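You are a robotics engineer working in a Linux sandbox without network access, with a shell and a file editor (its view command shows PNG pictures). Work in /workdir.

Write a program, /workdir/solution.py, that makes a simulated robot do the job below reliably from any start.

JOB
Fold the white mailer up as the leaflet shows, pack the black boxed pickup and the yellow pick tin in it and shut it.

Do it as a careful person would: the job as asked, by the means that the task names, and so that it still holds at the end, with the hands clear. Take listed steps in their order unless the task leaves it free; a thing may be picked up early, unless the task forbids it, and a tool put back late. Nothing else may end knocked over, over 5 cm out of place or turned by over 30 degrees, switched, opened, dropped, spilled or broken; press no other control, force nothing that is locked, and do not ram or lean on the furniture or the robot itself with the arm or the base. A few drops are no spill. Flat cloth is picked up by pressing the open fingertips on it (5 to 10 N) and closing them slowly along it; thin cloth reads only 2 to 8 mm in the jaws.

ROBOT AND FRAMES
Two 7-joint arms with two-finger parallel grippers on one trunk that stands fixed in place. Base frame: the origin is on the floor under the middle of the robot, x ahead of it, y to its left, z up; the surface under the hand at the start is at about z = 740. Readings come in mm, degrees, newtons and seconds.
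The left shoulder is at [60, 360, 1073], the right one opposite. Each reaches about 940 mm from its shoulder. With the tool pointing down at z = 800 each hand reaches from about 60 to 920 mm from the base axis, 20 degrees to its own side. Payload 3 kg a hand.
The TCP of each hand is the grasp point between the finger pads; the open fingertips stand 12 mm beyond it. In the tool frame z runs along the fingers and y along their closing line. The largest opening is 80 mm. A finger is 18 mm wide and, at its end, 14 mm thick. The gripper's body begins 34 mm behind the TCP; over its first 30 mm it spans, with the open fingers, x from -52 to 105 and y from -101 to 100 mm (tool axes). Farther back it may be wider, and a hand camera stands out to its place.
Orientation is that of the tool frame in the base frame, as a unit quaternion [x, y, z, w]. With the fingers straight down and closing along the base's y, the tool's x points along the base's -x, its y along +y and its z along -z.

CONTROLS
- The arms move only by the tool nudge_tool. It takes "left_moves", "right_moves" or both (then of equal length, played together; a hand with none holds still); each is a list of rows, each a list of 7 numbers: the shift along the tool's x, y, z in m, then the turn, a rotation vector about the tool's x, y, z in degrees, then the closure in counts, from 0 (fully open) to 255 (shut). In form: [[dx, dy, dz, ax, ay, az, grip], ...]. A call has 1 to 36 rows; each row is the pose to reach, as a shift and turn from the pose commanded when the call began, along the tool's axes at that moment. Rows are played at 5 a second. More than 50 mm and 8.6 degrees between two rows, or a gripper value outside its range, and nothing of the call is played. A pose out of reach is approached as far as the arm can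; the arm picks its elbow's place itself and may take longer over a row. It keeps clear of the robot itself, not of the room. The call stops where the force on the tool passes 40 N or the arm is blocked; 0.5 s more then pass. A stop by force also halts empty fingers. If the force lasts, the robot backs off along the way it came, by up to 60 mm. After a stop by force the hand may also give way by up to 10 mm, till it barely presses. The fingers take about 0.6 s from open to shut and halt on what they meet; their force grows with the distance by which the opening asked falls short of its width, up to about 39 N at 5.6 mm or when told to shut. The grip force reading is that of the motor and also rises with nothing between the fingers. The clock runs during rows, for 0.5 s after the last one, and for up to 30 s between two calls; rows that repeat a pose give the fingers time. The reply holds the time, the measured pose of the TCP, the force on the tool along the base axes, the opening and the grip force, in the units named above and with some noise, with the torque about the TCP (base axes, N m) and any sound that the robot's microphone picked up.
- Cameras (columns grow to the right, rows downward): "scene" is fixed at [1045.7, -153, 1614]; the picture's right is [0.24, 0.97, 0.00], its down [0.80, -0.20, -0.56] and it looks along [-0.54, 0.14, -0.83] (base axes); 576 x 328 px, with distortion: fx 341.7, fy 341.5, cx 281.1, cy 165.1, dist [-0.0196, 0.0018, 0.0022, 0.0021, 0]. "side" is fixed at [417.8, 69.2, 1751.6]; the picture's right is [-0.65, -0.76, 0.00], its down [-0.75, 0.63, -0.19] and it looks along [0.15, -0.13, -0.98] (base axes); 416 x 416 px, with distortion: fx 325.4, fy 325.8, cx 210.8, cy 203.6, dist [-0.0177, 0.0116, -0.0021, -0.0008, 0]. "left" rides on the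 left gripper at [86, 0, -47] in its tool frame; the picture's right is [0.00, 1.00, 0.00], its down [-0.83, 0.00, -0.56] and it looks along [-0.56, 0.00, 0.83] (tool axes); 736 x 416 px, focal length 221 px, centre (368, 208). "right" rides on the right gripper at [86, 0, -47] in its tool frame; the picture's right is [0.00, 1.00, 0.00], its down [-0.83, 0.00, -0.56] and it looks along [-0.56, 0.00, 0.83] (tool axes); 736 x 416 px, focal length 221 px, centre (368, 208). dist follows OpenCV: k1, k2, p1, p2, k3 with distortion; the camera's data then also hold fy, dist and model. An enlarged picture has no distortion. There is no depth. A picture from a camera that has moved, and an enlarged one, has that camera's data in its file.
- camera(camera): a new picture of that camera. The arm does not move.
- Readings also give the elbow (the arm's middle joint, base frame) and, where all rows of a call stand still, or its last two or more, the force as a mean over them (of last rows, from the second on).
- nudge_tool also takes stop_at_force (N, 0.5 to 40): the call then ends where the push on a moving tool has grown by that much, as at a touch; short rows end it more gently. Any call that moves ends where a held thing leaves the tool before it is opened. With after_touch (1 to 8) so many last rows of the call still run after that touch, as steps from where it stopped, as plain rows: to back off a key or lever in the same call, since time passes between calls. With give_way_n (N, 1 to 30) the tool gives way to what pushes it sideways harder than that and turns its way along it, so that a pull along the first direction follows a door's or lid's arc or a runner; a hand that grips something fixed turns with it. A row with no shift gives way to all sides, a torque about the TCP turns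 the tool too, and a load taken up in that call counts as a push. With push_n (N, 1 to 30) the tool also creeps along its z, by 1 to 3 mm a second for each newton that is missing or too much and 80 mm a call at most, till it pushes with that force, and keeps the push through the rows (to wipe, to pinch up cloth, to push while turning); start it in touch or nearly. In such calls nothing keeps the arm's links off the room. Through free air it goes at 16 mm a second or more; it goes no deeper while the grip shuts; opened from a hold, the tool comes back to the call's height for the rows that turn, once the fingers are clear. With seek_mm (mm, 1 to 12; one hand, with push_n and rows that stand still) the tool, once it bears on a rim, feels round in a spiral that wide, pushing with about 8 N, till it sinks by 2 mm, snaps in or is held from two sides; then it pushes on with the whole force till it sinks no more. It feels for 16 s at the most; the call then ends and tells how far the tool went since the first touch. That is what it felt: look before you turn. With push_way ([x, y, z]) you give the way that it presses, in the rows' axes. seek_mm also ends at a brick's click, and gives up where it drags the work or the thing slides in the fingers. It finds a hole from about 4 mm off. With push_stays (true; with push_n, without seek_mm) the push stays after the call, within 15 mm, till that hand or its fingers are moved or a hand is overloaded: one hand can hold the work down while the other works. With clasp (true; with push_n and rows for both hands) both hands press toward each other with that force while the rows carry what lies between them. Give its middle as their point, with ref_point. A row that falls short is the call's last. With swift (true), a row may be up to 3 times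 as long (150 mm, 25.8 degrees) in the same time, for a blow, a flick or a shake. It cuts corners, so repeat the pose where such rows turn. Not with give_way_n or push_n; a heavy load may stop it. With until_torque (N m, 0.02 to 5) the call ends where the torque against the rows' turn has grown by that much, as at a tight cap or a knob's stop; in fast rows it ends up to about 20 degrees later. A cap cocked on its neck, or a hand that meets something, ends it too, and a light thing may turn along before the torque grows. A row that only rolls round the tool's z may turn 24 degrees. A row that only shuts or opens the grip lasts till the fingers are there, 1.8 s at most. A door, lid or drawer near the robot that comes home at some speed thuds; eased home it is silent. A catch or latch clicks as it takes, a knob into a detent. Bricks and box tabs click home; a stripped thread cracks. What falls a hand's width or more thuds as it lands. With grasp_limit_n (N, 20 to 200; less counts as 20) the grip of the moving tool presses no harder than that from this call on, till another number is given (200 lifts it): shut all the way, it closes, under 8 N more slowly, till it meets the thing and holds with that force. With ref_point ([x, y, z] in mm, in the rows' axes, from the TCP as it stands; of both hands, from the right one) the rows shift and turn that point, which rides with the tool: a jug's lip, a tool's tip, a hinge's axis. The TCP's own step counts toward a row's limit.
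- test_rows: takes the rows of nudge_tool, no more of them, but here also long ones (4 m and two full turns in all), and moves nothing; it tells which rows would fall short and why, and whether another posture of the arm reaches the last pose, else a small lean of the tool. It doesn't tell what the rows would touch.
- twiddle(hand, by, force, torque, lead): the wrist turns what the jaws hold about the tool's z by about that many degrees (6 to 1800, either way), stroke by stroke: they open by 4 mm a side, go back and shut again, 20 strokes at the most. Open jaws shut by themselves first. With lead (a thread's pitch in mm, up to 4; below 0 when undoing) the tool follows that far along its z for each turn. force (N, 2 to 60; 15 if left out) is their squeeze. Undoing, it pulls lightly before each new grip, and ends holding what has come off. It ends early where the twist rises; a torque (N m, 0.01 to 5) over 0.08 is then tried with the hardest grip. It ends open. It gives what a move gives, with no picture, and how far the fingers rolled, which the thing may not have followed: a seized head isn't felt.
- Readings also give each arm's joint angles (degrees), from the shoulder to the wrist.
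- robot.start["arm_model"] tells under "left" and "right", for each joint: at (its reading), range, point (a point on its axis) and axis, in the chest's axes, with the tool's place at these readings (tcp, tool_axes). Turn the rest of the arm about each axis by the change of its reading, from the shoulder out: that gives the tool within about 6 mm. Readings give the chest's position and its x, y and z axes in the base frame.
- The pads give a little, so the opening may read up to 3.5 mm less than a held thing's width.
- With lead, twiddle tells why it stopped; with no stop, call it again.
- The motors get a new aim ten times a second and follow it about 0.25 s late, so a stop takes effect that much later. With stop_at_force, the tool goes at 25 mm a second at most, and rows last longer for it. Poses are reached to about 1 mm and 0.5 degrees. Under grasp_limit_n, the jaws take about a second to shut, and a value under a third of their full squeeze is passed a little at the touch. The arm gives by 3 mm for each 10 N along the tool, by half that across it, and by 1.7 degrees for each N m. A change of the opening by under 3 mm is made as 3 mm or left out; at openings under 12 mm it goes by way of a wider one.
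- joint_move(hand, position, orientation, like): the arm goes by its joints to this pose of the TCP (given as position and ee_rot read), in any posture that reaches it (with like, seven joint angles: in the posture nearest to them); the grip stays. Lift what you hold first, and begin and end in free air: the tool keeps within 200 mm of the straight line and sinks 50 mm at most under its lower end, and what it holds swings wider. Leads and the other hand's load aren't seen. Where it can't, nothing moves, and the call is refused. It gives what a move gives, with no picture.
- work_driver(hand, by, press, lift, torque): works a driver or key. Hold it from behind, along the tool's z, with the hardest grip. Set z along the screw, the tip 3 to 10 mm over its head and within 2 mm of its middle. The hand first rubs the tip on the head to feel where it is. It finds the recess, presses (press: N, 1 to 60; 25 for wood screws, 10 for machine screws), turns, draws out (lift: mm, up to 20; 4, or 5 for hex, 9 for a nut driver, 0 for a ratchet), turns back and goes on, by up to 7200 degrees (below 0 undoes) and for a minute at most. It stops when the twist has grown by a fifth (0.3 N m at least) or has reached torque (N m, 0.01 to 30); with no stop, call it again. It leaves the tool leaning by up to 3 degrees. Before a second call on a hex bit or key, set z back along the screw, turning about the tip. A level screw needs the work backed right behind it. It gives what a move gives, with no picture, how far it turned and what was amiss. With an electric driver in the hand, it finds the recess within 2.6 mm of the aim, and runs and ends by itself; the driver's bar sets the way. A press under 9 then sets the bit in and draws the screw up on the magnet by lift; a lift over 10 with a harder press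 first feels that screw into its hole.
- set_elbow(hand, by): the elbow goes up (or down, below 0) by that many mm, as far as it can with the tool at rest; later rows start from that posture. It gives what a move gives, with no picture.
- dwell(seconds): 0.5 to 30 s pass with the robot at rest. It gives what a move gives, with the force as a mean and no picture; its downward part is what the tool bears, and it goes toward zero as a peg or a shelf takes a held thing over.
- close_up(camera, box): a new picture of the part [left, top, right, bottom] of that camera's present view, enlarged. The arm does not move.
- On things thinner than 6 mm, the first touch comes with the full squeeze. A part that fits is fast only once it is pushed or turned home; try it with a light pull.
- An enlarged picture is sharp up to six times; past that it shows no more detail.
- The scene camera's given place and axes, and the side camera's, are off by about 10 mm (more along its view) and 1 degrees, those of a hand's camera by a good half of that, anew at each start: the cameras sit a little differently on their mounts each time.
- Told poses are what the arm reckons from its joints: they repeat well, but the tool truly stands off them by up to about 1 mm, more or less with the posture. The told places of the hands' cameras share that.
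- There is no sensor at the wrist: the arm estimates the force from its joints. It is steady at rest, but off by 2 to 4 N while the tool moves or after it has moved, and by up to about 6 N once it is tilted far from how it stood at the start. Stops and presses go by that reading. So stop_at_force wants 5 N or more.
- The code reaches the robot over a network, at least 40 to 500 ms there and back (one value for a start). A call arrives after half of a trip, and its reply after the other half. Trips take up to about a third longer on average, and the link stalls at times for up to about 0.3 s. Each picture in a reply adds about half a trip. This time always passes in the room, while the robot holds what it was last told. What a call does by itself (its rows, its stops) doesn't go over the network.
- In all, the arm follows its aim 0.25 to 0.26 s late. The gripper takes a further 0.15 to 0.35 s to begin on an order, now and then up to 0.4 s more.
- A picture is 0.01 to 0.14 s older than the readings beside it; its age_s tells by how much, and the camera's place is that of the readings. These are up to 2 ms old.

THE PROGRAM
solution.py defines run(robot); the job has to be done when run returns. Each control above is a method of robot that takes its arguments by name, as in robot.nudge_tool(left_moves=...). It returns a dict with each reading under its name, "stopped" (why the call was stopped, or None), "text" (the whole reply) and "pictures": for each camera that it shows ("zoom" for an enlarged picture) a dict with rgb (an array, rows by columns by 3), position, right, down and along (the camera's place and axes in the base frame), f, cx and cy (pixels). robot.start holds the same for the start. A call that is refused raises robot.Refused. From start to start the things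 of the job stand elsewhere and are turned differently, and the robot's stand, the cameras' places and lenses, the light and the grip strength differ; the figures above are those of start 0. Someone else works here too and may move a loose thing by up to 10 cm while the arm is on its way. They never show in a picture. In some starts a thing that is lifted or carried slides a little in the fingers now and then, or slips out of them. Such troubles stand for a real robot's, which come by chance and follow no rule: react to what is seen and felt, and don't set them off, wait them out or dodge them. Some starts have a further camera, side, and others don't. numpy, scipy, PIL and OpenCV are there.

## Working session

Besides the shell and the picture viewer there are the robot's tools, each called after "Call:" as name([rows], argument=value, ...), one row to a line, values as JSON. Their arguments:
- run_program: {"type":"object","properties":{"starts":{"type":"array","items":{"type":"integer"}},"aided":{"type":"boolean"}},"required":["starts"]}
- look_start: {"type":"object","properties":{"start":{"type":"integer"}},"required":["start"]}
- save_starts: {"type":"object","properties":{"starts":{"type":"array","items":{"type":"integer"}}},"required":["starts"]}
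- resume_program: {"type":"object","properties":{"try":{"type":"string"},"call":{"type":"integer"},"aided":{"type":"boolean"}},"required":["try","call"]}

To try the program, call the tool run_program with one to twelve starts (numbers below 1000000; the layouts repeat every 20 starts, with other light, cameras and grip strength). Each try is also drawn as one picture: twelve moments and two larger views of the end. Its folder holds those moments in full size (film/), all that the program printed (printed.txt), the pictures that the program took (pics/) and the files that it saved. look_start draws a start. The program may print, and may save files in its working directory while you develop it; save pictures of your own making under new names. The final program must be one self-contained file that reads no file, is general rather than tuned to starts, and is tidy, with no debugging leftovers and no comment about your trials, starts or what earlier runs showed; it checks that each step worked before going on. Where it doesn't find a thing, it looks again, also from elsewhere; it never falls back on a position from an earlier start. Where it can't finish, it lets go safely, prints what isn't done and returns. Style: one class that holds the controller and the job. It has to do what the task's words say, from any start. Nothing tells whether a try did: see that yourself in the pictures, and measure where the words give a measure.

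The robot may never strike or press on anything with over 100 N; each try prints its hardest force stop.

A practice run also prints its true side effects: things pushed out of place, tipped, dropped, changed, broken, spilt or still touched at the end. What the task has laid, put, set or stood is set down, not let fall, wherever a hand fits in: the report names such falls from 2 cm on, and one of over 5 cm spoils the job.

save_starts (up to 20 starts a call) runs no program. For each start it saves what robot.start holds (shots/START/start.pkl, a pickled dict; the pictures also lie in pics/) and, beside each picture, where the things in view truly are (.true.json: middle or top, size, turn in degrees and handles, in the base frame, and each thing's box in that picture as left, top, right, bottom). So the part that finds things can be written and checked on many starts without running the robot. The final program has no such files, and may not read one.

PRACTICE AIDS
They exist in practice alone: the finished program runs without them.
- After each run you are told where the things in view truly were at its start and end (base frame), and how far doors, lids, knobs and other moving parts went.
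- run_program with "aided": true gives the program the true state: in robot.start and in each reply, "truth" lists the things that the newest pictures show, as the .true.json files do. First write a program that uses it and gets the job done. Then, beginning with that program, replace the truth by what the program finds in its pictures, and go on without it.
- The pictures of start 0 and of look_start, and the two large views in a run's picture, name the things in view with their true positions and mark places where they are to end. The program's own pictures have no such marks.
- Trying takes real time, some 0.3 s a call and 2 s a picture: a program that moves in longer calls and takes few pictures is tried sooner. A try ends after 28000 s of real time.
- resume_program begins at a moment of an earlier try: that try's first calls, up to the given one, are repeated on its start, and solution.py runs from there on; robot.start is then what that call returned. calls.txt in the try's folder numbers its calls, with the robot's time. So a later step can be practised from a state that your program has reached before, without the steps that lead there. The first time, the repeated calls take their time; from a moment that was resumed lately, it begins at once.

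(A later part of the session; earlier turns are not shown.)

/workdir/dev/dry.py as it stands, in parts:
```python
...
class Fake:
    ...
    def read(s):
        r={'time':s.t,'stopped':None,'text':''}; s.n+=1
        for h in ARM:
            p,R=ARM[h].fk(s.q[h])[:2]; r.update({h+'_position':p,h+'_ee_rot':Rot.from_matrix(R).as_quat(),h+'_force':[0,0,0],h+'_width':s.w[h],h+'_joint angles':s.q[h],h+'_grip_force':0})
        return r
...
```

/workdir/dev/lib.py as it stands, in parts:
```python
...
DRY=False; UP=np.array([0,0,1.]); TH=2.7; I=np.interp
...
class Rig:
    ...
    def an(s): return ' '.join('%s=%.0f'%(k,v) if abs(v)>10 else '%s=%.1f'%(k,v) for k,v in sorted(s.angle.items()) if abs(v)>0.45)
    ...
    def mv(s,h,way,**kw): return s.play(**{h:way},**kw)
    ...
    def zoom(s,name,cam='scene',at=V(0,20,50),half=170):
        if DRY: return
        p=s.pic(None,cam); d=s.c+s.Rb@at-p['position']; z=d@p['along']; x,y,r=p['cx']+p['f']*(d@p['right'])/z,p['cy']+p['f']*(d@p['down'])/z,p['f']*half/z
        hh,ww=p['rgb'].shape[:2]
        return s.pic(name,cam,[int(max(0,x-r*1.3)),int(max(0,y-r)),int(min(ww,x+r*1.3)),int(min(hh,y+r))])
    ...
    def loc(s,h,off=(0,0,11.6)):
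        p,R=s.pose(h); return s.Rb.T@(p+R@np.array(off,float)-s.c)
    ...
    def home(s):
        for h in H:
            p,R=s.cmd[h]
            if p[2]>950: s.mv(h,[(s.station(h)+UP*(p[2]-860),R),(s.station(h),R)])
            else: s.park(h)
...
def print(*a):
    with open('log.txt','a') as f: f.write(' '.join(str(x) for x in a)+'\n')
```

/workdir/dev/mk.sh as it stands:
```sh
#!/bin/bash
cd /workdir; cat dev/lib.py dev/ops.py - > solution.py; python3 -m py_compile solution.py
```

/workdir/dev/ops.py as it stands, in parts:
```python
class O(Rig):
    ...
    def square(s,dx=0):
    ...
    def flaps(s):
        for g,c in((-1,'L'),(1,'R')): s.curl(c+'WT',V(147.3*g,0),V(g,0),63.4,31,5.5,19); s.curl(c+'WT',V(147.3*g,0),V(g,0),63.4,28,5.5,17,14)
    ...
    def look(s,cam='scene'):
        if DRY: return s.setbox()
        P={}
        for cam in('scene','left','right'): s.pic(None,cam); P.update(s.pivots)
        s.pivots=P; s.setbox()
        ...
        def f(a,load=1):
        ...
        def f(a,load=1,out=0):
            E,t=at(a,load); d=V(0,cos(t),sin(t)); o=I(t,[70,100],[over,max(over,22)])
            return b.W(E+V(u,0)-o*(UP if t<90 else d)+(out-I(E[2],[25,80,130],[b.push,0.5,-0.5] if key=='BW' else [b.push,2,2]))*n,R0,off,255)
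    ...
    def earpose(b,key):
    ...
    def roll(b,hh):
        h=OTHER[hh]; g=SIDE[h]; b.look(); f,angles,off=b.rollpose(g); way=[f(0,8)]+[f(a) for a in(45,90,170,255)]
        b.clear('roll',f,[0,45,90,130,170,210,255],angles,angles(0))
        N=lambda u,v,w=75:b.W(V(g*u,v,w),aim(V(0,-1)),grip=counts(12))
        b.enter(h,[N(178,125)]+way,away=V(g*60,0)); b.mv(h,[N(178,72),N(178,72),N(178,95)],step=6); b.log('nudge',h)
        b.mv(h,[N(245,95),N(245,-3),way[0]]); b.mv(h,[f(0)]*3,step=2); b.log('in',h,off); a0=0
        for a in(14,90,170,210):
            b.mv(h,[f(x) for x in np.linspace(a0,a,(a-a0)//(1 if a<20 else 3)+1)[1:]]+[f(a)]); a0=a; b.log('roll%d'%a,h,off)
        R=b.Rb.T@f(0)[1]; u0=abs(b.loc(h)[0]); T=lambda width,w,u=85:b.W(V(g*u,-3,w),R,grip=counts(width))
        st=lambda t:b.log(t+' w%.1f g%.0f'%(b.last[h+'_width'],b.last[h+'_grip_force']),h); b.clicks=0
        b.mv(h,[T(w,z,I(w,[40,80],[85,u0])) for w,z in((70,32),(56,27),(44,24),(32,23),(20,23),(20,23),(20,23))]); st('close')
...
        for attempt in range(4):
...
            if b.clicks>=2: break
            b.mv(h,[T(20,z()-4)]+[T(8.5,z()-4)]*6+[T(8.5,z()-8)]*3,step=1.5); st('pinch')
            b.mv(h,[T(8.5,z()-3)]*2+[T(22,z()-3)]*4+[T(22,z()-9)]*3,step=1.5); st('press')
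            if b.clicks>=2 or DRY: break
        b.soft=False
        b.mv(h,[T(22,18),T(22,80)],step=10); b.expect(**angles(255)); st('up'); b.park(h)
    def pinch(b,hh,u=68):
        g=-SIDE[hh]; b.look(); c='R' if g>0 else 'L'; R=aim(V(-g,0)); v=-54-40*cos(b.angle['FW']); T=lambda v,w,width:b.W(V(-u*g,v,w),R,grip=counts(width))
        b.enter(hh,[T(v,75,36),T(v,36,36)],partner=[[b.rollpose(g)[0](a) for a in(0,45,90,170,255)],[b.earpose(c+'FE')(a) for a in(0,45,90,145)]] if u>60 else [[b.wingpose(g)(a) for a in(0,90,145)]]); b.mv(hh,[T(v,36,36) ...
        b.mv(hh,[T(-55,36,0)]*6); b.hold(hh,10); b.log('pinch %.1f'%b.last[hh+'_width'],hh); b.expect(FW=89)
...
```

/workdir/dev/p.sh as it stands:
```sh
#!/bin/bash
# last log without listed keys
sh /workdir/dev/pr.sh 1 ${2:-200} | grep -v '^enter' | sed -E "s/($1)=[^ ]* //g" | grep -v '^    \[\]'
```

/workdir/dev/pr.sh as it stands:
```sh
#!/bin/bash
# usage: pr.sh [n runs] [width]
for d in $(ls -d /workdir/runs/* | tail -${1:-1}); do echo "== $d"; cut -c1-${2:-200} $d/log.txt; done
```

```bash
cd /workdir; python3 - <<'E'
s=open('dev/ops.py').read()
s=s.replace(",[b.earpose(c+'BE')(a) for a in(0,45,90,145)]] if u>60","] if u>60")
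i=s.index("        z=lambda:b.loc(h)[2]*(not DRY)+22*DRY"); j=s.index("        b.mv(h,[T(22,18),T(22,80)],step=10)")
s=s[:i]+'''        z=lambda:b.loc(h)[2]*(not DRY)+22*DRY; b.soft=True
        for attempt in range(4):
            b.mv(h,[T(20,z()-8)]*3,step=1.5); st('down')
            if b.clicks>=2: break
            b.mv(h,[T(20,z()-4)]+[T(8.5,z()-4)]*6+[T(8.5,z()-8)]*3,step=1.5); st('pinch')
            b.mv(h,[T(8.5,z()-3)]*2+[T(22,z()-3)]*4+[T(22,z()-9)]*3,step=1.5); st('press')
            if b.clicks>=2 or DRY: break
        b.soft=False
'''+s[j:]
open('dev/ops.py','w').write(s)
E
cat > /tmp/run4.py <<'E'
def run(robot):
    b=O(robot); b.look(); L,R=H
    if DRY: b.home(); b.square(-22); b.angle['TF']=20
    b.flaps()
    def ear(k): b.look(); b.ear(k)
    for f,x in((b.front1,L),(b.side_hold,L),(b.back2,L),(b.park,L),(b.shift,465),(b.side_hold,L),(b.front2,L),(ear,'RBE'),(b.park,L),(b.pinch,L),(ear,'RFE'),(b.unpinch,L),(b.hold2,R),(ear,'LBE'),(b.park,R),(b.pinch,R),(ear,'LFE'),(b.roll,R),(b.unpinch,R),(b.pinch,L),(b.roll,L),(b.unpinch,L)): print('#',f.__name__,x,b.last['time']); f(x)
    b.look(); print(b.an()); b.zoom('end',half=130)
E
sh dev/mk.sh < /tmp/run4.py; Q=zz N=99 python3 dev/dry.py 6 | cut -c1-170; sed -n '62,69p' runs/079_start6/calls.txt | cut -c1-80
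```

```text
6 t=613 calls=213 
   BW=87 FW=22 LWT=22 RWT=22 TF=20 lid=6.0 
   ROUTE left 2 [-85.1  -3.2  91.5] 
   ROUTE right 3 [85.  -3.  91.6] 
   BW=87 FW=89 LBE=86 LFE=86 LIW=90 LOW=90 LWT=90 RBE=86 RFE=86 RIW=90 ROW=90 RWT=90 TF=20 lid=6.0 4
62 142.1 s nudge_tool
63 145.3 s nudge_tool
64 145.5 s camera
65 145.7 s camera
66 145.9 s camera
67 148.8 s nudge_tool
68 150.5 s joint_move
69 154.2 s nudge_tool
```

Call:
resume_program(try="079_start6", call=67, aided=true)

```text
start 6: the program crashed; ended at 761 s after 322 calls; force stops 1, the hardest at 40 N; side effects: mailer right inner is still touched; mailer left inner is still touched; picture: runs/090_start6/film.png
truly, at the start (base frame, mm): white mailer middle [446.0, -60.0, 741.0], turned -70.0 degrees; black boxed pickup middle [505.0, 352.0, 749.0], turned -18.0 degrees; white mailer inside top [450.0, -59.0, 743.0], turned -70.0 degrees; yellow pick tin middle [467.0, -352.0, 748.0], turned -100.0 degrees; white mailer right inner wall middle [510.0, -232.0, 741.0], turned to 0.0 degrees (shut 90.0, open 0.0); white mailer right wall top middle [498.0, -202.0, 741.0], turned to 0.0 degrees (shut 90.0, open 0.0); white mailer left lid wing middle [568.0, 89.0, 741.0], turned to 0.0 degrees (shut 90.0, open 0.0); white mailer right outer wall middle [487.0, -171.0, 741.0], turned to -0.0 degrees (shut 90.0, open 0.0); white mailer right back ear middle [561.0, -134.0, 741.0], turned to 0.0 degrees (shut 90.0, open 0.0); white mailer left back ear middle [486.0, 70.0, 741.0], turned to 0.0 degrees (shut 90.0, open 0.0); white mailer right front ear middle [407.0, -191.0, 741.0], turned to -0.0 degrees (shut 90.0, open 0.0); white mailer lid middle [602.0, -3.0, 741.0], turned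 to -0.0 degrees (shut 90.0, open 0.0); white mailer tuck flap middle [675.0, 24.0, 741.0], turned to -0.0 degrees (shut 90.0, open 0.0); white mailer right lid wing middle [636.0, -96.0, 741.0], turned to 0.0 degrees (shut 90.0, open 0.0); white mailer back wall middle [525.0, -31.0, 741.0], turned to -0.0 degrees (shut 90.0, open 0.0); white mailer left outer wall middle [406.0, 50.0, 741.0], turned to -0.0 degrees (shut 90.0, open 0.0)
truly, at the end (base frame, mm): white mailer middle [401.0, -9.0, 745.0], turned -90.0 degrees; black boxed pickup middle [505.0, 352.0, 749.0], turned -18.0 degrees; white mailer inside top [405.0, -9.0, 746.0], turned -90.0 degrees; yellow pick tin middle [467.0, -352.0, 748.0], turned -100.0 degrees; white mailer left inner wall middle [401.0, 174.0, 742.0], turned to 6.5 degrees (shut 90.0, open 0.0); white mailer right inner wall middle [401.0, -192.0, 742.0], turned to 8.2 degrees (shut 90.0, open 0.0); white mailer right wall top middle [401.0, -159.0, 742.0], turned to -4.8 degrees (shut 90.0, open 0.0); white mailer left wall top middle [401.0, 142.0, 742.0], turned to -3.7 degrees (shut 90.0, open 0.0); white mailer right outer wall middle [401.0, -127.0, 744.0], turned to -2.5 degrees (shut 90.0, open 0.0); white mailer left outer wall middle [401.0, 109.0, 743.0], turned to -1.9 degrees (shut 90.0, open 0.0); white mailer right back ear middle [462.0, -117.0, 772.0], turned to -7.9 degrees (shut 90.0, open 0.0); white mailer left back ear middle [462.0, 100.0, 772.0], turned to -7.9 degrees (shut 90.0, open 0.0); white mailer right front ear middle [319.0, -117.0, 745.0], turned to 0.4 degrees (shut 90.0, open 0.0); white mailer left front ear middle [319.0, 100.0, 744.0], turned to 0.1 degrees (shut 90.0, open 0.0); white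 mailer left lid wing middle [468.0, 90.0, 856.0], turned to 0.1 degrees (shut 90.0, open 0.0); white mailer back wall middle [459.0, -9.0, 774.0], turned to 83.2 degrees (shut 90.0, open 0.0)
truly, parts that move: white mailer right inner wall turns from 90 (shut) to 0 (open) degrees: 0 at the start, 0 to 39.9 on the way, 8.2 at the end; white mailer right wall top turns from 90 (shut) to 0 (open) degrees: 0 at the start, -5.3 to 14 on the way, -4.8 at the end; white mailer left lid wing turns from 90 (shut) to 0 (open) degrees: 0 at the start, 0 to 0.1 on the way, 0.1 at the end; white mailer right outer wall turns from 90 (shut) to 0 (open) degrees: -0 at the start, -2.5 to 0.9 on the way, -2.5 at the end; white mailer right back ear turns from 90 (shut) to 0 (open) degrees: 0 at the start, -19 to 0.5 on the way, -7.9 at the end; white mailer left back ear turns from 90 (shut) to 0 (open) degrees: 0 at the start, -19 to 0.1 on the way, -7.9 at the end; white mailer right front ear turns from 90 (shut) to 0 (open) degrees: -0 at the start, -0 to 0.4 on the way, 0.4 at the end; white mailer lid turns from 90 (shut) to 0 (open) degrees: -0 at the start, -0.1 to 14.7 on the way, 1.4 at the end
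Traceback (most recent call last):
  File "solution.py", line 597, in run
    for f,x in((b.front1,L),(b.side_hold,L),(b.back2,L),(b.park,L),(b.shift,465),(b.side_hold,L),(b.front2,L),(ear,'RBE'),(b.park,L),(b.pinch,L),(ear,'RFE'),(b.unpinch,L),(b.hold2,R),(ear,'LBE'),(b.park,R),(b.pinch,R),(ear,'LFE'),(b.roll,R),(b.unpinch,R),(b.pinch,L),(b.roll,L),(b.unpinch,L)): print('#',f.__name__,x,b.last['time']); f(x)
                                                                                                                                                                                                                                                                                                                                              ~^^^
  File "solution.py", line 543, in shift
    b.look(); b.drag([(b.c,b.Rb),(V(x,b.c[1],740),rot(UP,-90))])
              ~~~~~~^^^^^^^^^^^^^^^^^^^^^^^^^^^^^^^^^^^^^^^^^^^^
  File "solution.py", line 339, in drag
    s.play(**P,step=6,astep=3,push_n=n)
    ~~~~~~^^^^^^^^^^^^^^^^^^^^^^^^^^^^^
  File "solution.py", line 219, in play
    if not kw.get('stop_at_force') and not s.soft: raise RuntimeError('stop')
                                                   ^^^^^^^^^^^^^^^^^^^^^^^^^^
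RuntimeError: stop
```

```bash
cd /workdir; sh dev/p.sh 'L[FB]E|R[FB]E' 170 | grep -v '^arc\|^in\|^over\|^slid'
```

```text
== /workdir/runs/090_start6
curl LWT g14 dw0.6 F24 top LIW=38 LWT=11 g3 stops 0 rest 1.1
curl LWT g1 dw3.6 F22 stops 0 rest 1.0
curl LWT g0 dw4.2 F23 stops 0 rest 1.0
curl LWT g1 dw3.9 F24 stops 0 rest 1.0
curl LWT g0 dw3.9 F22 stops 0 rest 1.3
curl LWT g0 dw4.2 F20 stops 0 rest 1.0
curl LWT g0 dw3.9 F19 stops 0 rest 1.0
curl LWT g2 dw2.4 F20 stops 0 rest 1.0
curl LWT g2 dw3.9 F20 stops 0 rest 1.0
curl LWT g0 dw3.9 F18 stops 0 rest 1.0
curl LWT g0 dw3.9 F20 stops 0 rest 1.3
curl LWT g0 dw3.9 F21 stops 0 rest 1.0
curl RWT g10 dw0.9 F17 top LIW=19 LOW=0.6 LWT=1.0 RIW=22 RWT=13 g4 stops 0 rest 0.8
curl RWT g10 dw1.2 F19 top LIW=19 LOW=0.6 LWT=1.0 RIW=32 RWT=13 g1 stops 0 rest 1.0
curl RWT g10 dw0.9 F18 top LIW=19 LOW=0.6 LWT=1.0 RIW=40 RWT=13 g0 stops 0 rest 1.2
curl RWT g1 dw3.6 F19 stops 0 rest 1.3
curl RWT g0 dw3.0 F16 stops 0 rest 1.3
curl RWT g0 dw3.9 F23 stops 0 rest 1.3
curl RWT g0 dw3.9 F13 stops 0 rest 1.3
curl RWT g0 dw3.0 F16 stops 0 rest 1.3
curl RWT g0 dw3.9 F20 stops 0 rest 1.3
curl RWT g1 dw3.6 F17 stops 0 rest 1.1
curl RWT g0 dw3.9 F13 stops 0 rest 1.3
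curl RWT g0 dw3.9 F16 stops 0 rest 1.3
# front1 left 610.4
press [-34.7 -71.5   3.4] F [-2.3 -1.1 13.1] LIW=19 LWT=0.9 RIW=21 RWT=1.3 | H0 | d [-0.  0.  2.] -90.0 
# side_hold left 661.8
press [-188.5    0.4    3.6] F [-3.1 -1.3 14.2] LIW=6.6 LOW=-1.9 LWT=-5.2 RIW=21 RWT=1.3 TF=20 | H-1 | d [1. 1. 3.] -90.0 1
# back2 left 673.2
BW=86 LIW=5.0 LOW=-0.9 LWT=-4.5 RIW=20 RLW=0.5 RWT=1.3 TF=20 lid=1.5
# park left 734.3
# shift 465 739.4
STOP stopped in row 5 (right hand): the force on the tool passed its limit at 40 N (the readings are from after the
```

```bash
cd /workdir
for r in 079 080 081 082 083 084; do echo == $r; grep -E '^(roll|close|pinch w|down|press w|up|SOUND|STOP|open|palm|w[0-9]|p[0-9]|z)' runs/${r}_start6/log.txt | sed -E 's/([LR][FB]E|TF|lid|FW|[LR]LW)=[^ ]* //g; s/\| d .*//' | cut -c1-135 | head -24; done
```

```text
== 079
roll14 [-168.1   -3.1   44.4] F [ 0.4 -0.9 -1.4] BW=85 LIW=26 LOW=10.0 LWT=8.0 RIW=12 ROW=0.5 RWT=-1.4 | H10 
roll90 [-70.8  -3.3 101.6] F [ 0.2 -2.3  0.7] BW=85 LIW=52 LOW=69 LWT=15 RIW=12 ROW=0.5 RWT=-1.4 | H10 
roll170 [-42.8  -2.9  62.1] F [0.3 0.4 2.4] BW=85 LIW=88 LOW=90 LWT=14 RIW=12 ROW=0.5 RWT=-1.4 | H10 
roll210 [-47.6  -3.5  36.4] F [ 0.9 -0.3  1.5] BW=85 LIW=123 LOW=87 LWT=12 RIW=12 ROW=0.5 RWT=-1.4 | H10 
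close w15.9 g5 [-84.3  -2.9  20.7] F [ 1.9 -3.6  5.9] BW=85 LIW=127 LOW=90 LWT=43 RIW=12 ROW=0.5 RWT=-1.4 | H10 
down w15.6 g5 [-84.3  -2.8  20.6] F [ 0.6 -2.6 12. ] BW=85 LIW=126 LOW=90 LWT=44 RIW=12 ROW=0.5 RWT=-1.4 | H10 
down w15.6 g5 [-84.3  -2.7  20.4] F [-1.6 -4.7 20. ] BW=85 LIW=125 LOW=90 LWT=45 RIW=12 ROW=0.5 RWT=-1.4 | H9 
down w16.2 g7 [-84.4  -2.5  19.8] F [-3.2 -6.9 29. ] BW=85 LIW=119 LOW=90 LWT=51 RIW=12 ROW=0.5 RWT=-1.4 | H9 
pinch w9.0 g35 [-86.9  -1.8  19.1] F [-7.  -5.9 27.9] BW=85 LIW=120 LOW=90 LWT=59 RIW=12 ROW=0.5 RWT=-1.4 | H10 
STOP stopped in row 3 (left hand): the force on the tool passed its limit at 45 N (the readings are from after the 
== 080
close w15.6 g3 [-84.5  -3.3  22.4] F [ 3.7 -1.8  0.6] BW=85 LIW=127 LOW=90 LWT=43 ROW=0.5 RWT=-1.4 | H11 
down w14.7 g0 [-85.2  -2.7  19.5] F [ 0.5 -3.8  9.2] BW=85 LIW=116 LOW=90 LWT=57 ROW=0.5 RWT=-1.4 | H10 
open20 w20.1 g1 [-84.7  -3.   20.5] F [ 3.  -1.7 -0.2] BW=85 LIW=120 LOW=90 LWT=49 ROW=0.5 RWT=-1.4 | H9 
down w19.8 g0 [-83.9  -2.8  17.6] F [ 1.1 -4.8 12.8] BW=85 LIW=93 LOW=89 LWT=77 ROW=0.5 RWT=-1.4 | H10 
down w19.8 g0 [-83.8  -2.7  17.6] F [ 0.8 -5.5 16.6] BW=85 LIW=93 LOW=89 LWT=77 ROW=0.5 RWT=-1.4 | H10 
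p12 w14.4 g15 [-84.5  -2.7  18.1] F [ 0.3 -1.9 10.1] BW=85 LIW=101 LOW=89 LWT=72 ROW=0.5 RWT=-1.4 | H10 
p9 w9.3 g7 [-86.   -2.3  18.5] F [-2.6 -2.8 12.1] BW=85 LIW=111 LOW=90 LWT=69 ROW=0.5 RWT=-1.4 | H10 
down w9.6 g7 [-86.   -2.1  17.5] F [-3.8 -4.5 17.5] BW=85 LIW=103 LOW=90 LWT=77 ROW=0.5 RWT=-1.4 | H10 
open w24.6 g0 [-85.1  -2.8  17.7] F [ 0.7 -0.9  2.2] BW=85 LIW=102 LOW=90 LWT=77 ROW=0.5 RWT=-1.4 | H10 
up w24.6 g0 [-85.   -3.2  78.9] F [-0.  -1.2 -0.9] BW=85 LIW=108 LOW=90 LWT=71 ROW=0.5 RWT=-1.4 | H10 
== 081
SOUND heard: click, click
down14 w24.6 g0 [-84.   -2.1  17.3] F [ 2.  -4.2  6.4] BW=88 LIW=99 LOW=90 LWT=80 ROW=0.5 RWT=-1.4 | H11 
down10 w24.6 g0 [-83.3  -2.   16.8] F [ 2.  -6.1 14.4] BW=88 LIW=98 LOW=90 LWT=82 ROW=0.5 RWT=-1.4 | H11 
down7 w24.6 g0 [-83.3  -2.   16.1] F [ 0.3 -7.1 20.1] BW=88 LIW=91 LOW=90 LWT=89 ROW=0.5 RWT=-1.4 | H11 
down5 w24.6 g0 [-83.2  -2.   16. ] F [-1.7 -8.9 26.8] BW=88 LIW=91 LOW=90 LWT=89 ROW=0.5 RWT=-1.4 | H10 
p0 w9.3 g35 [-84.6  -1.9  15.9] F [ 0.9 -4.3  6.7] BW=88 LIW=90 LOW=90 LWT=90 ROW=0.5 RWT=-1.4 | H13 
down9 w9.3 g35 [-84.6  -1.7  15.9] F [-2.5 -6.7 17.9] BW=88 LIW=90 LOW=90 LWT=90 ROW=0.5 RWT=-1.4 | H8 
down6 w9.3 g35 [-84.5  -1.6  15.8] F [-1.8 -8.2 22.2] BW=88 LIW=90 LOW=90 LWT=90 ROW=0.5 RWT=-1.4 | H13 
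open w24.3 g0 [-84.6  -2.1  17.3] F [ 1.2 -1.6 -1.7] BW=88 LIW=90 LOW=90 LWT=89 ROW=0.5 RWT=-1.4 | H8 
up w24.3 g0 [-85.   -2.9  80.7] F [ 1.  -1.2 -1.7] BW=88 LIW=90 LOW=90 LWT=89 ROW=0.5 RWT=-1.4 | H9 
== 082
roll14 [166.4  -3.1  43.9] F [ 1.  -0.9 -0.4] BW=88 LIW=90 LOW=90 LWT=89 RIW=32 ROW=8.6 RWT=7.9 | H9 
roll90 [ 69.5  -3.  100.4] F [0.8 0.8 1.2] BW=88 LIW=91 LOW=90 LWT=89 RIW=53 ROW=70 RWT=13 | H10 
roll170 [42.4 -2.8 61.2] F [ 0.4 -0.8  3.4] BW=88 LIW=91 LOW=90 LWT=89 RIW=87 ROW=90 RWT=11 | H11 
roll210 [47.1 -2.8 35.7] F [-0.4 -1.6  1.5] BW=88 LIW=91 LOW=90 LWT=89 RIW=122 ROW=88 RWT=10 | H10 
close w19.8 g1 [84.6 -3.1 23.4] F [-3.1 -1.8  3. ] BW=88 LIW=91 LOW=90 LWT=89 RIW=132 ROW=90 RWT=30 | H11 
down w20.1 g2 [84.  -2.3 18.6] F [-1.6 -2.7 17. ] BW=88 LIW=91 LOW=90 LWT=89 RIW=130 ROW=90 RWT=33 | H11 
pinch w10.5 g14 [88.  -1.9 17.4] F [ 6.3 -1.4 10.4] BW=88 LIW=91 LOW=90 LWT=89 RIW=124 ROW=90 RWT=53 | H10 
press w21.6 g0 [84.2 -1.3 15. ] F [ 2.8 -2.  21.7] BW=88 LIW=91 LOW=90 LWT=89 RIW=88 ROW=90 RWT=78 | H9 
down w19.2 g1 [84.  -1.4 15.3] F [-0.9  1.   7.6] BW=88 LIW=91 LOW=90 LWT=89 RIW=91 ROW=90 RWT=77 | H10 
pinch w9.3 g5 [87.7 -1.5 16.1] F [ 4.9 -0.2  5.9] BW=88 LIW=91 LOW=90 LWT=89 RIW=112 ROW=90 RWT=68 | H10 
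press w22.5 g0 [85.1 -2.  15.2] F [ 4.3 -3.8 22.2] BW=88 LIW=91 LOW=90 LWT=89 RIW=92 ROW=90 RWT=76 | H10 
down w20.1 g2 [84.1 -1.9 15.4] F [-1.8  0.1  7.3] BW=88 LIW=91 LOW=90 LWT=89 RIW=94 ROW=90 RWT=75 | H10 
pinch w9.3 g5 [87.4 -2.  16.2] F [ 4.9 -1.5  5.3] BW=88 LIW=91 LOW=90 LWT=89 RIW=112 ROW=90 RWT=68 | H10 
press w22.5 g0 [84.6 -1.8 15.1] F [ 4.1 -4.5 22.6] BW=88 LIW=91 LOW=90 LWT=89 RIW=93 ROW=90 RWT=76 | H10 
up w22.5 g0 [85.3 -3.5 79.5] F [-1.3 -0.7 -0.8] BW=88 LIW=91 LOW=90 LWT=89 RIW=75 ROW=52 RWT=43 | H12 
pinch w7 g28 [ -0.2  48.6 125.5] F [-0.7 -1.1  0.7] BW=90 LIW=91 LOW=90 LWT=89 RIW=77 ROW=40 RWT=43 | H-1 
STOP stopped in row 11 (right hand): the force on the tool passed its limit at 44 N (the readings are from after th
== 083
roll14 [166.3  -2.8  43.6] F [ 1.5 -0.5 -0.8] BW=88 LIW=91 LOW=90 LWT=89 RIW=32 ROW=8.9 RWT=7.7 | H8 
roll90 [ 69.1  -3.1 100.5] F [0.8 0.7 1. ] BW=88 LIW=91 LOW=90 LWT=89 RIW=53 ROW=71 RWT=13 | H9 
roll170 [42.4 -2.8 61.1] F [-0.6 -0.3  2.8] BW=88 LIW=91 LOW=90 LWT=89 RIW=88 ROW=90 RWT=11 | H11 
roll210 [47.1 -2.9 35.4] F [-0.5 -1.5  1. ] BW=88 LIW=91 LOW=90 LWT=89 RIW=123 ROW=87 RWT=10 | H9 
close w20.4 g1 [84.4 -2.9 22.9] F [-1.3 -0.1  2.2] BW=88 LIW=91 LOW=90 LWT=89 RIW=131 ROW=90 RWT=32 | H9 
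pinch w10.5 g16 [87.3 -2.6 22.3] F [5.2 0.1 4.4] BW=88 LIW=91 LOW=90 LWT=89 RIW=124 ROW=90 RWT=52 | H10 
down w20.1 g0 [84.4 -3.1 17.8] F [-0.9 -3.1  9.5] BW=88 LIW=91 LOW=90 LWT=89 RIW=118 ROW=90 RWT=49 | H10 
pinch w9.3 g13 [87.4 -2.5 17.1] F [ 8.  -7.3 20.7] BW=89 LIW=91 LOW=90 LWT=89 RIW=120 ROW=90 RWT=59 | H9 
press w22.2 g0 [85.5 -2.4 15.3] F [ 3.2 -5.8 22.9] BW=89 LIW=91 LOW=90 LWT=89 RIW=96 ROW=90 RWT=74 | H9 
STOP stopped in row 5 (right hand): the force on the tool passed its limit at 40 N (the readings are from after the
== 084
pinch w15.3 g25 [83.5 -1.5 15.5] F [ 2.6 -3.8 31.9] BW=89 LIW=91 LOW=90 LWT=89 RIW=100 ROW=90 RWT=72 | H11 
down w9.3 g4 [85.7 -0.9 16.1] F [2.9 1.2 1.9] BW=89 LIW=91 LOW=90 LWT=89 RIW=111 ROW=90 RWT=69 | H2 
SOUND heard: click, click
press w22.5 g0 [83.5 -1.3 13.9] F [ 3.  -0.1 19.8] BW=89 LIW=91 LOW=90 LWT=89 RIW=92 ROW=90 RWT=88 | H1 
press w22.5 g0 [83.4 -1.3 13.9] F [ 4.8 -2.  27.8] BW=89 LIW=91 LOW=90 LWT=89 RIW=92 ROW=90 RWT=89 | H0 
pinch w7 g25 [  0.3  47.8 125.4] F [-0.2 -1.4 -0.3] BW=90 LIW=91 LOW=90 LWT=89 RIW=92 ROW=90 RWT=87 | H0 
```

```bash
cd /workdir
python3 - <<'E'
import cv2,numpy as np,json,glob
ims=[cv2.resize(cv2.imread(f'shots/{n}/pics/000_{h}.png'),(490,277),interpolation=cv2.INTER_AREA) for n,h in((0,'left'),(2,'right'),(3,'left'),(5,'left'),(7,'right'),(9,'left'),(11,'right'),(13,'left'),(14,'right'),(15,'left'),(17,'right'),(19,'right'))]
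cv2.imwrite('/tmp/a.png',np.vstack([np.hstack(ims[i:i+3]) for i in range(0,12,3)]))
S={}
for n in range(20):
    for f in glob.glob(f'shots/{n}/pics/*.true.json'):
        for t in json.load(open(f))['things']:
            if t['name'] in('white mailer','black boxed pickup','yellow pick tin'): S.setdefault(t['name'],set()).add((tuple(t.get('size',())),t['centre'][2]))
print(S)
print(open('shots/3/pics/000_left.json').read())
E
cat dev/cam.py
```

```text
{'white mailer': {((176.0, 108.0, 3.0), 741.0)}, 'black boxed pickup': {((88.0, 40.0, 18.0), 749.0)}, 'yellow pick tin': {((49.0, 49.0, 16.0), 748.0)}}
{"position": [499.6, 198.4, 1062.7], "right": [0.0011, 1.0, -0.0], "down": [0.827, -0.0009, 0.5623], "along": [0.5623, -0.0006, -0.827], "f": 221.4, "cx": 368.0, "cy": 208.0, "age_s": 0.042}
import numpy as np,cv2
def proj(pic,X):
    d=X-pic['position']; z=d@pic['along']; z=np.where(z>1,z,np.nan)
    x=(d@pic['right'])/z; y=(d@pic['down'])/z
    if 'dist' in pic:
        k1,k2,p1,p2,k3=pic['dist']; r=np.minimum(x*x+y*y,4); g=1+k1*r+k2*r*r+k3*r**3
        x,y=x*g+2*p1*x*y+p2*(r+2*x*x),y*g+p1*(r+2*y*y)+2*p2*x*y
    return np.stack([pic['cx']+pic['f']*x,pic['cy']+pic.get('fy',pic['f'])*y],-1)
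def plan(pic,X):
    q=np.nan_to_num(proj(pic,X),nan=-10).astype(np.float32)
    return cv2.remap(pic['rgb'],q[...,0]-.5,q[...,1]-.5,cv2.INTER_LINEAR)
```

View /tmp/a.png

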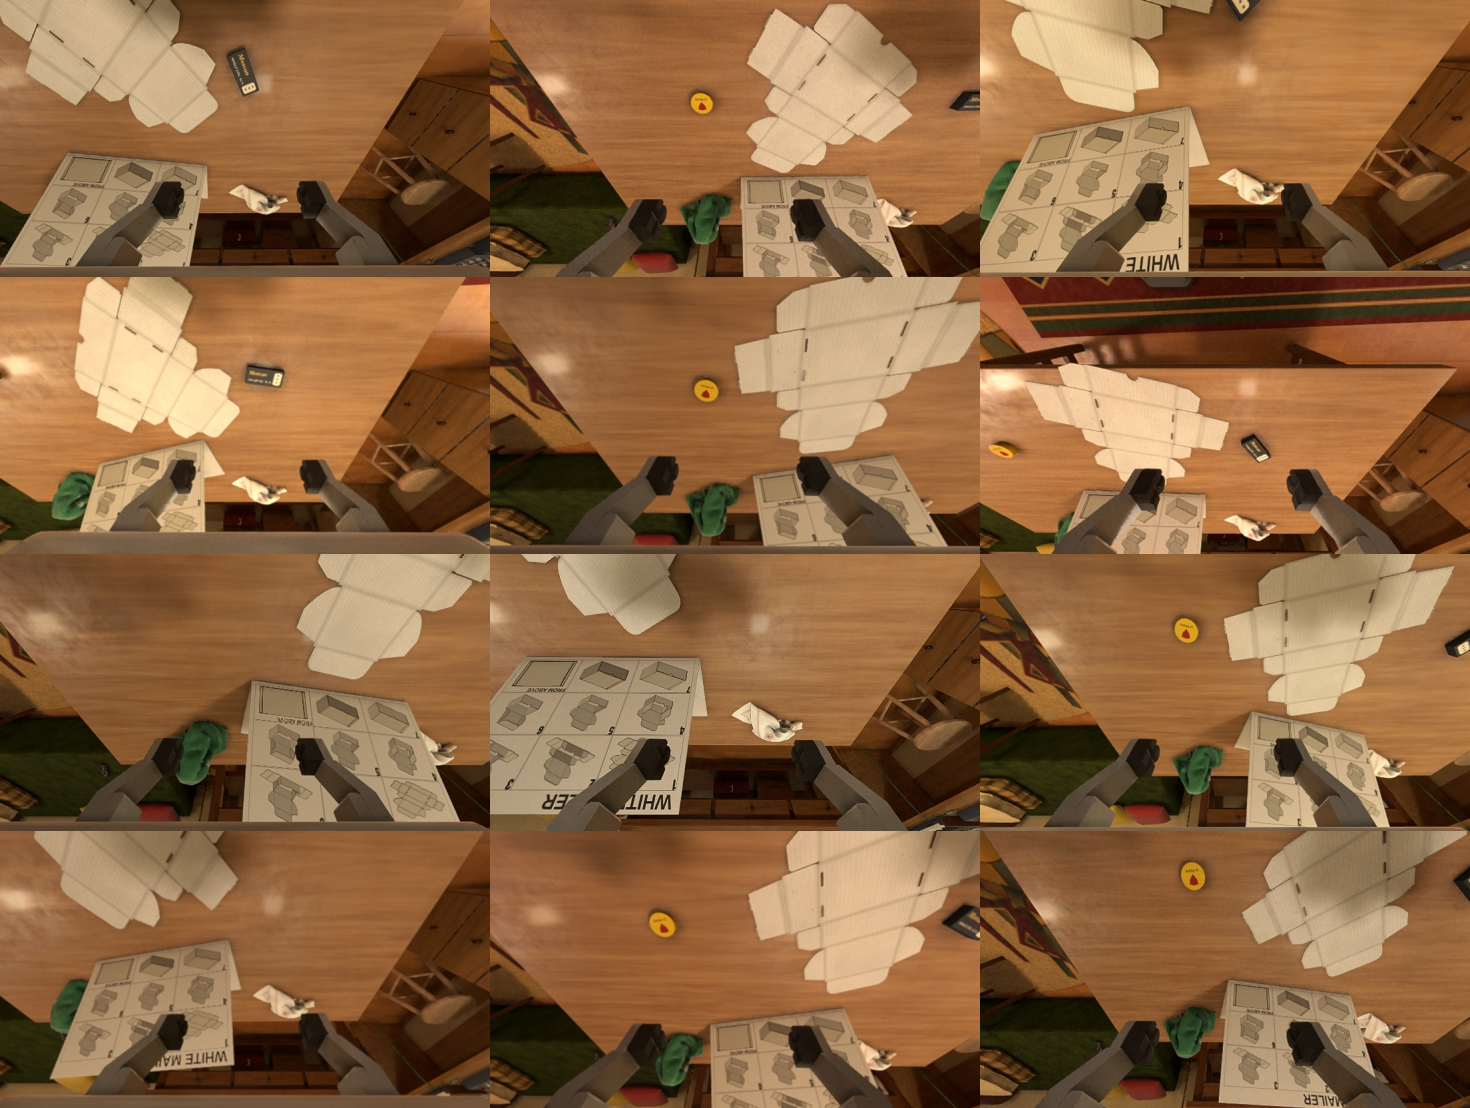

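```bash
cd /workdir; for d in runs/03[6-9]* runs/079* runs/08[7-9]* runs/090*; do echo $d $(stat -c %y $d/solution.py | cut -c12-19) $(stat -c %y $d/film.png | cut -c12-19) $(tail -1 $d/calls.txt | cut -c1-30); done; ls runs/089_start6 runs/089_start6/pics | head -30; python3 -c "
import cv2,glob
for f in glob.glob('runs/089_start6/pics/*zoom*.png'): print(f,cv2.imread(f).shape)"; cat runs/089_start6/pics/*zoom*.json | head -c 600; stat -c %y /tmp/run4.py
```

```text
runs/036_start1 22:18:04 00:00:00 32 116.4 s dwell
runs/037_start17 22:23:21 00:00:00 30 120.9 s dwell
runs/037_start21 22:23:22 00:00:00 30 141.6 s dwell
runs/037_start6 22:23:22 00:00:00 30 121.7 s dwell
runs/038_start9 22:36:27 00:00:00 273 891.5 s nudge_tool
runs/039_start1 22:51:01 00:00:00 43 84.0 s camera
runs/079_start6 04:41:36 00:00:00 275 684.6 s nudge_tool
runs/087_start6 06:51:10 00:00:00 480 1110.4 s close_up
runs/088_start6 07:03:51 00:00:00 466 1071.5 s close_up
runs/089_start6 07:07:00 00:00:00 478 1089.7 s close_up
runs/090_start6 07:30:46 00:00:00 389 760.6 s nudge_tool
runs/089_start6:
calls.txt
end.png
film
film.png
log.txt
pics
printed.txt
solution.py

runs/089_start6/pics:
496_right.json
496_right.png
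497_scene.json
497_scene.png
498_left.json
498_left.png
499_right.json
499_right.png
504_scene.json
504_scene.png
506_scene.json
506_scene.png
508_scene.json
508_scene.png
510_scene.json
510_scene.png
513_scene.json
513_scene.png
515_scene.json
runs/089_start6/pics/538_zoom.png (326, 576, 3)
{"position": [29.5, -607.3, 1400.9], "right": [0.7478, -0.6639, 0.0], "down": [-0.3998, -0.4503, -0.7984], "along": [0.53, 0.5971, -0.6021], "f": 1184.1, "cx": 339.4, "cy": 92.9, "age_s": 0.114}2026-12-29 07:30:08.509199338 +0000
```

```bash
cd /workdir; python3 - <<'E'
import pickle,numpy as np
for n in (0,5,9,12,19):
    d=pickle.load(open(f'shots/{n}/start.pkl','rb')); print(n,d['chest position'],d['left_position'],d['right_position'],list(d['pictures']))
print([k for k in d]); a=d['arm_model']['left']; print({k:v for k,v in a.items() if k!='joints'}, a.get('joints',[None])[:2])
E
grep -h 'stopped in row' -r runs/0[5-9]*/log.txt | sed -E 's/[0-9]+/N/g' | cut -c1-120 | sort | uniq -c | sort -rn | head -5; grep -h "left the tool" -r runs/*/printed.txt runs/*/log.txt 2>/dev/null | head -2 | cut -c1-250; sed -n '/^# /p;/^ear145/p;/^back/p;/^nudge/p' runs/079_start6/log.txt | sed -E 's/F \[[^]]*\]//' | cut -c1-170 | tail -22
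```

```text
0 [0.1, 0.1, 1073.0] [622.5, 291.4, 1036.9] [582.7, -295.1, 1024.7] ['scene', 'right', 'left', 'side']
5 [0.1, -0.0, 1072.9] [552.4, 291.3, 1034.4] [656.1, -227.6, 993.7] ['scene', 'right', 'left', 'side']
9 [-0.2, 0.0, 1073.1] [432.2, 287.6, 978.0] [631.5, -199.6, 1075.0] ['scene', 'right', 'left', 'side']
12 [-0.0, -0.0, 1072.9] [646.1, -12.1, 1075.8] [491.4, -478.4, 979.2] ['scene', 'right', 'left', 'side']
19 [0.0, 0.1, 1073.1] [481.2, 59.3, 1021.7] [428.2, -359.1, 1072.0] ['scene', 'right', 'left', 'side']
['stopped', 'text', 'time', 'left_position', 'left_ee_rot', 'left_force', 'left_ft_torque', 'left_width', 'left_grip_force', 'left_joint angles', 'left_elbow', 'right_position', 'right_ee_rot', 'right_force', 'right_ft_torque', 'right_width', 'right_grip_force', 'right_joint angles', 'right_elbow', 'chest position', 'chest axes', 'pictures', 'arm_model']
{'at': [31.11, -1.86, 4.37, 128.47, 0.17, 53.39, 35.35], 'range': [[-164.0, 164.0], [-99.0, 99.0], [-164.0, 164.0], [6.0, 174.0], [-164.0, 164.0], [-33.0, 179.0], [-209.0, 119.0]], 'point': [[60.0, 360.0, 0.0], [60.0, 360.0, 0.0], [51.2, 365.3, 315.8], [118.4, 317.4, 318.5], [409.7, 110.3, 155.7], [409.7, 110.3, 155.7], [481.4, 59.4, 48.7]], 'axis': [[0.0, 0.0, -1.0], [0.5166, 0.8562, 0.0], [0.0278, -0.0168, -0.9995], [0.5804, 0.8143, 0.0025], [-0.6545, 0.4646, 0.5965], [0.5789, 0.8154, 0.0001], [0.0, -0.0001, 1.0]], 'slides': [False, False, False, False, False, False, False], 'tcp': [481.4, 59.4, -51.3], 'tool_axes': [[-1.0, 0.0005, 0.0], [0.0005, 1.0, 0.0001], [0.0, 0.0001, -1.0]]} [None]
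      7 STOP stopped in row N (right hand): the force on the tool passed its limit at N N (the readings are from after the
      4 STOP stopped in row N (right hand): the force on the tool passed its limit at N N (the readings are from after th
      3 left-tool stopped in row N (right hand):
      3 left-tool stopped in row N (right hand)
      3 STOP stopped in row N (left hand): the force on the tool passed its limit at N N (the readings are from after the 
STOP stopped in row 2 (right hand): the held thing left the tool; the commanded pose is now the measured one
# side_hold left 423.7
# front2 left 435.5
# ear RBE 471.9
ear145 [29.1 25.2 35.3]  BW=81 FW=87 LBE=-5.7 LFE=-8.4 LIW=4.6 LWT=-4.4 RBE=142 RFE=-8.4 RIW=15 ROW=0.5 RWT=-1.2 TF=20 lid=3.8 | H16 | d [ 0. -1.  2.] -90.0 
back [72.5 19.3 35.6]  BW=78 FW=86 LBE=-5.7 LFE=-8.4 LIW=4.7 LOW=-0.5 LWT=-4.4 RBE=84 RFE=-8.4 RIW=15 ROW=0.5 RWT=-1.2 TF=20 lid=3.8 | H14 | d [ 0. -1.  2.] -90.0 
# park left 501.6
# pinch left 505.9
# ear RFE 517.0
ear145 [ 94.7 -25.5  29.9]  BW=78 FW=90 LBE=-5.7 LFE=-8.4 LIW=10 LWT=-1.4 RBE=84 RFE=148 RIW=15 RWT=-1.2 TF=20 lid=3.8 | H10 | d [-0.  0.  2.] -90.0 
back [127.8 -23.3  29.6]  BW=78 FW=90 LBE=-5.7 LFE=-8.4 LIW=10 LWT=-1.4 RBE=84 RFE=88 RIW=15 RWT=-1.1 TF=20 lid=3.8 | H10 | d [-0.  0.  2.] -90.0 
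# unpinch left 547.5
# hold2 right 553.9
# ear LBE 566.0
ear145 [-28.9  25.8  35.1]  BW=80 FW=87 LBE=144 LFE=-8.4 LIW=10 LOW=0.5 LWT=-1.4 RBE=84 RFE=88 RIW=5.2 ROW=-0.7 RWT=-4.8 TF=20 lid=3.8 | H13 | d [-1.  0.  2.] -90.0 
back [-73.2  19.   35.4]  BW=78 FW=87 LBE=85 LFE=-8.4 LIW=10 LOW=0.5 LWT=-1.4 RBE=84 RFE=88 RIW=5.2 ROW=-0.8 RWT=-4.8 TF=20 lid=3.8 | H14 | d [-1.  0.  2.] -90.0 
# park right 595.5
# pinch right 599.8
# ear LFE 610.8
ear145 [-95.3 -25.8  30. ]  BW=79 FW=90 LBE=85 LFE=149 LIW=10 LWT=-1.4 RBE=84 RFE=88 RIW=12 ROW=0.5 RWT=-1.4 TF=20 lid=3.8 | H11 | d [-0. -0.  2.] -89.0 
back [-127.8  -23.5   30.1]  BW=79 FW=90 LBE=85 LFE=88 LIW=10 LWT=-1.4 RBE=84 RFE=88 RIW=12 ROW=0.5 RWT=-1.4 TF=20 lid=3.8 | H10 | d [-0.  1.  2.] -90.0 
# roll right 641.7
nudge [-177.9   94.8   75. ]  BW=86 FW=89 LBE=85 LFE=88 LIW=10 LWT=-1.4 RBE=84 RFE=88 RIW=12 ROW=0.5 RWT=-1.4 TF=20 lid=3.8 | H12 | d [-0.  0.  2.] -90.0 
```

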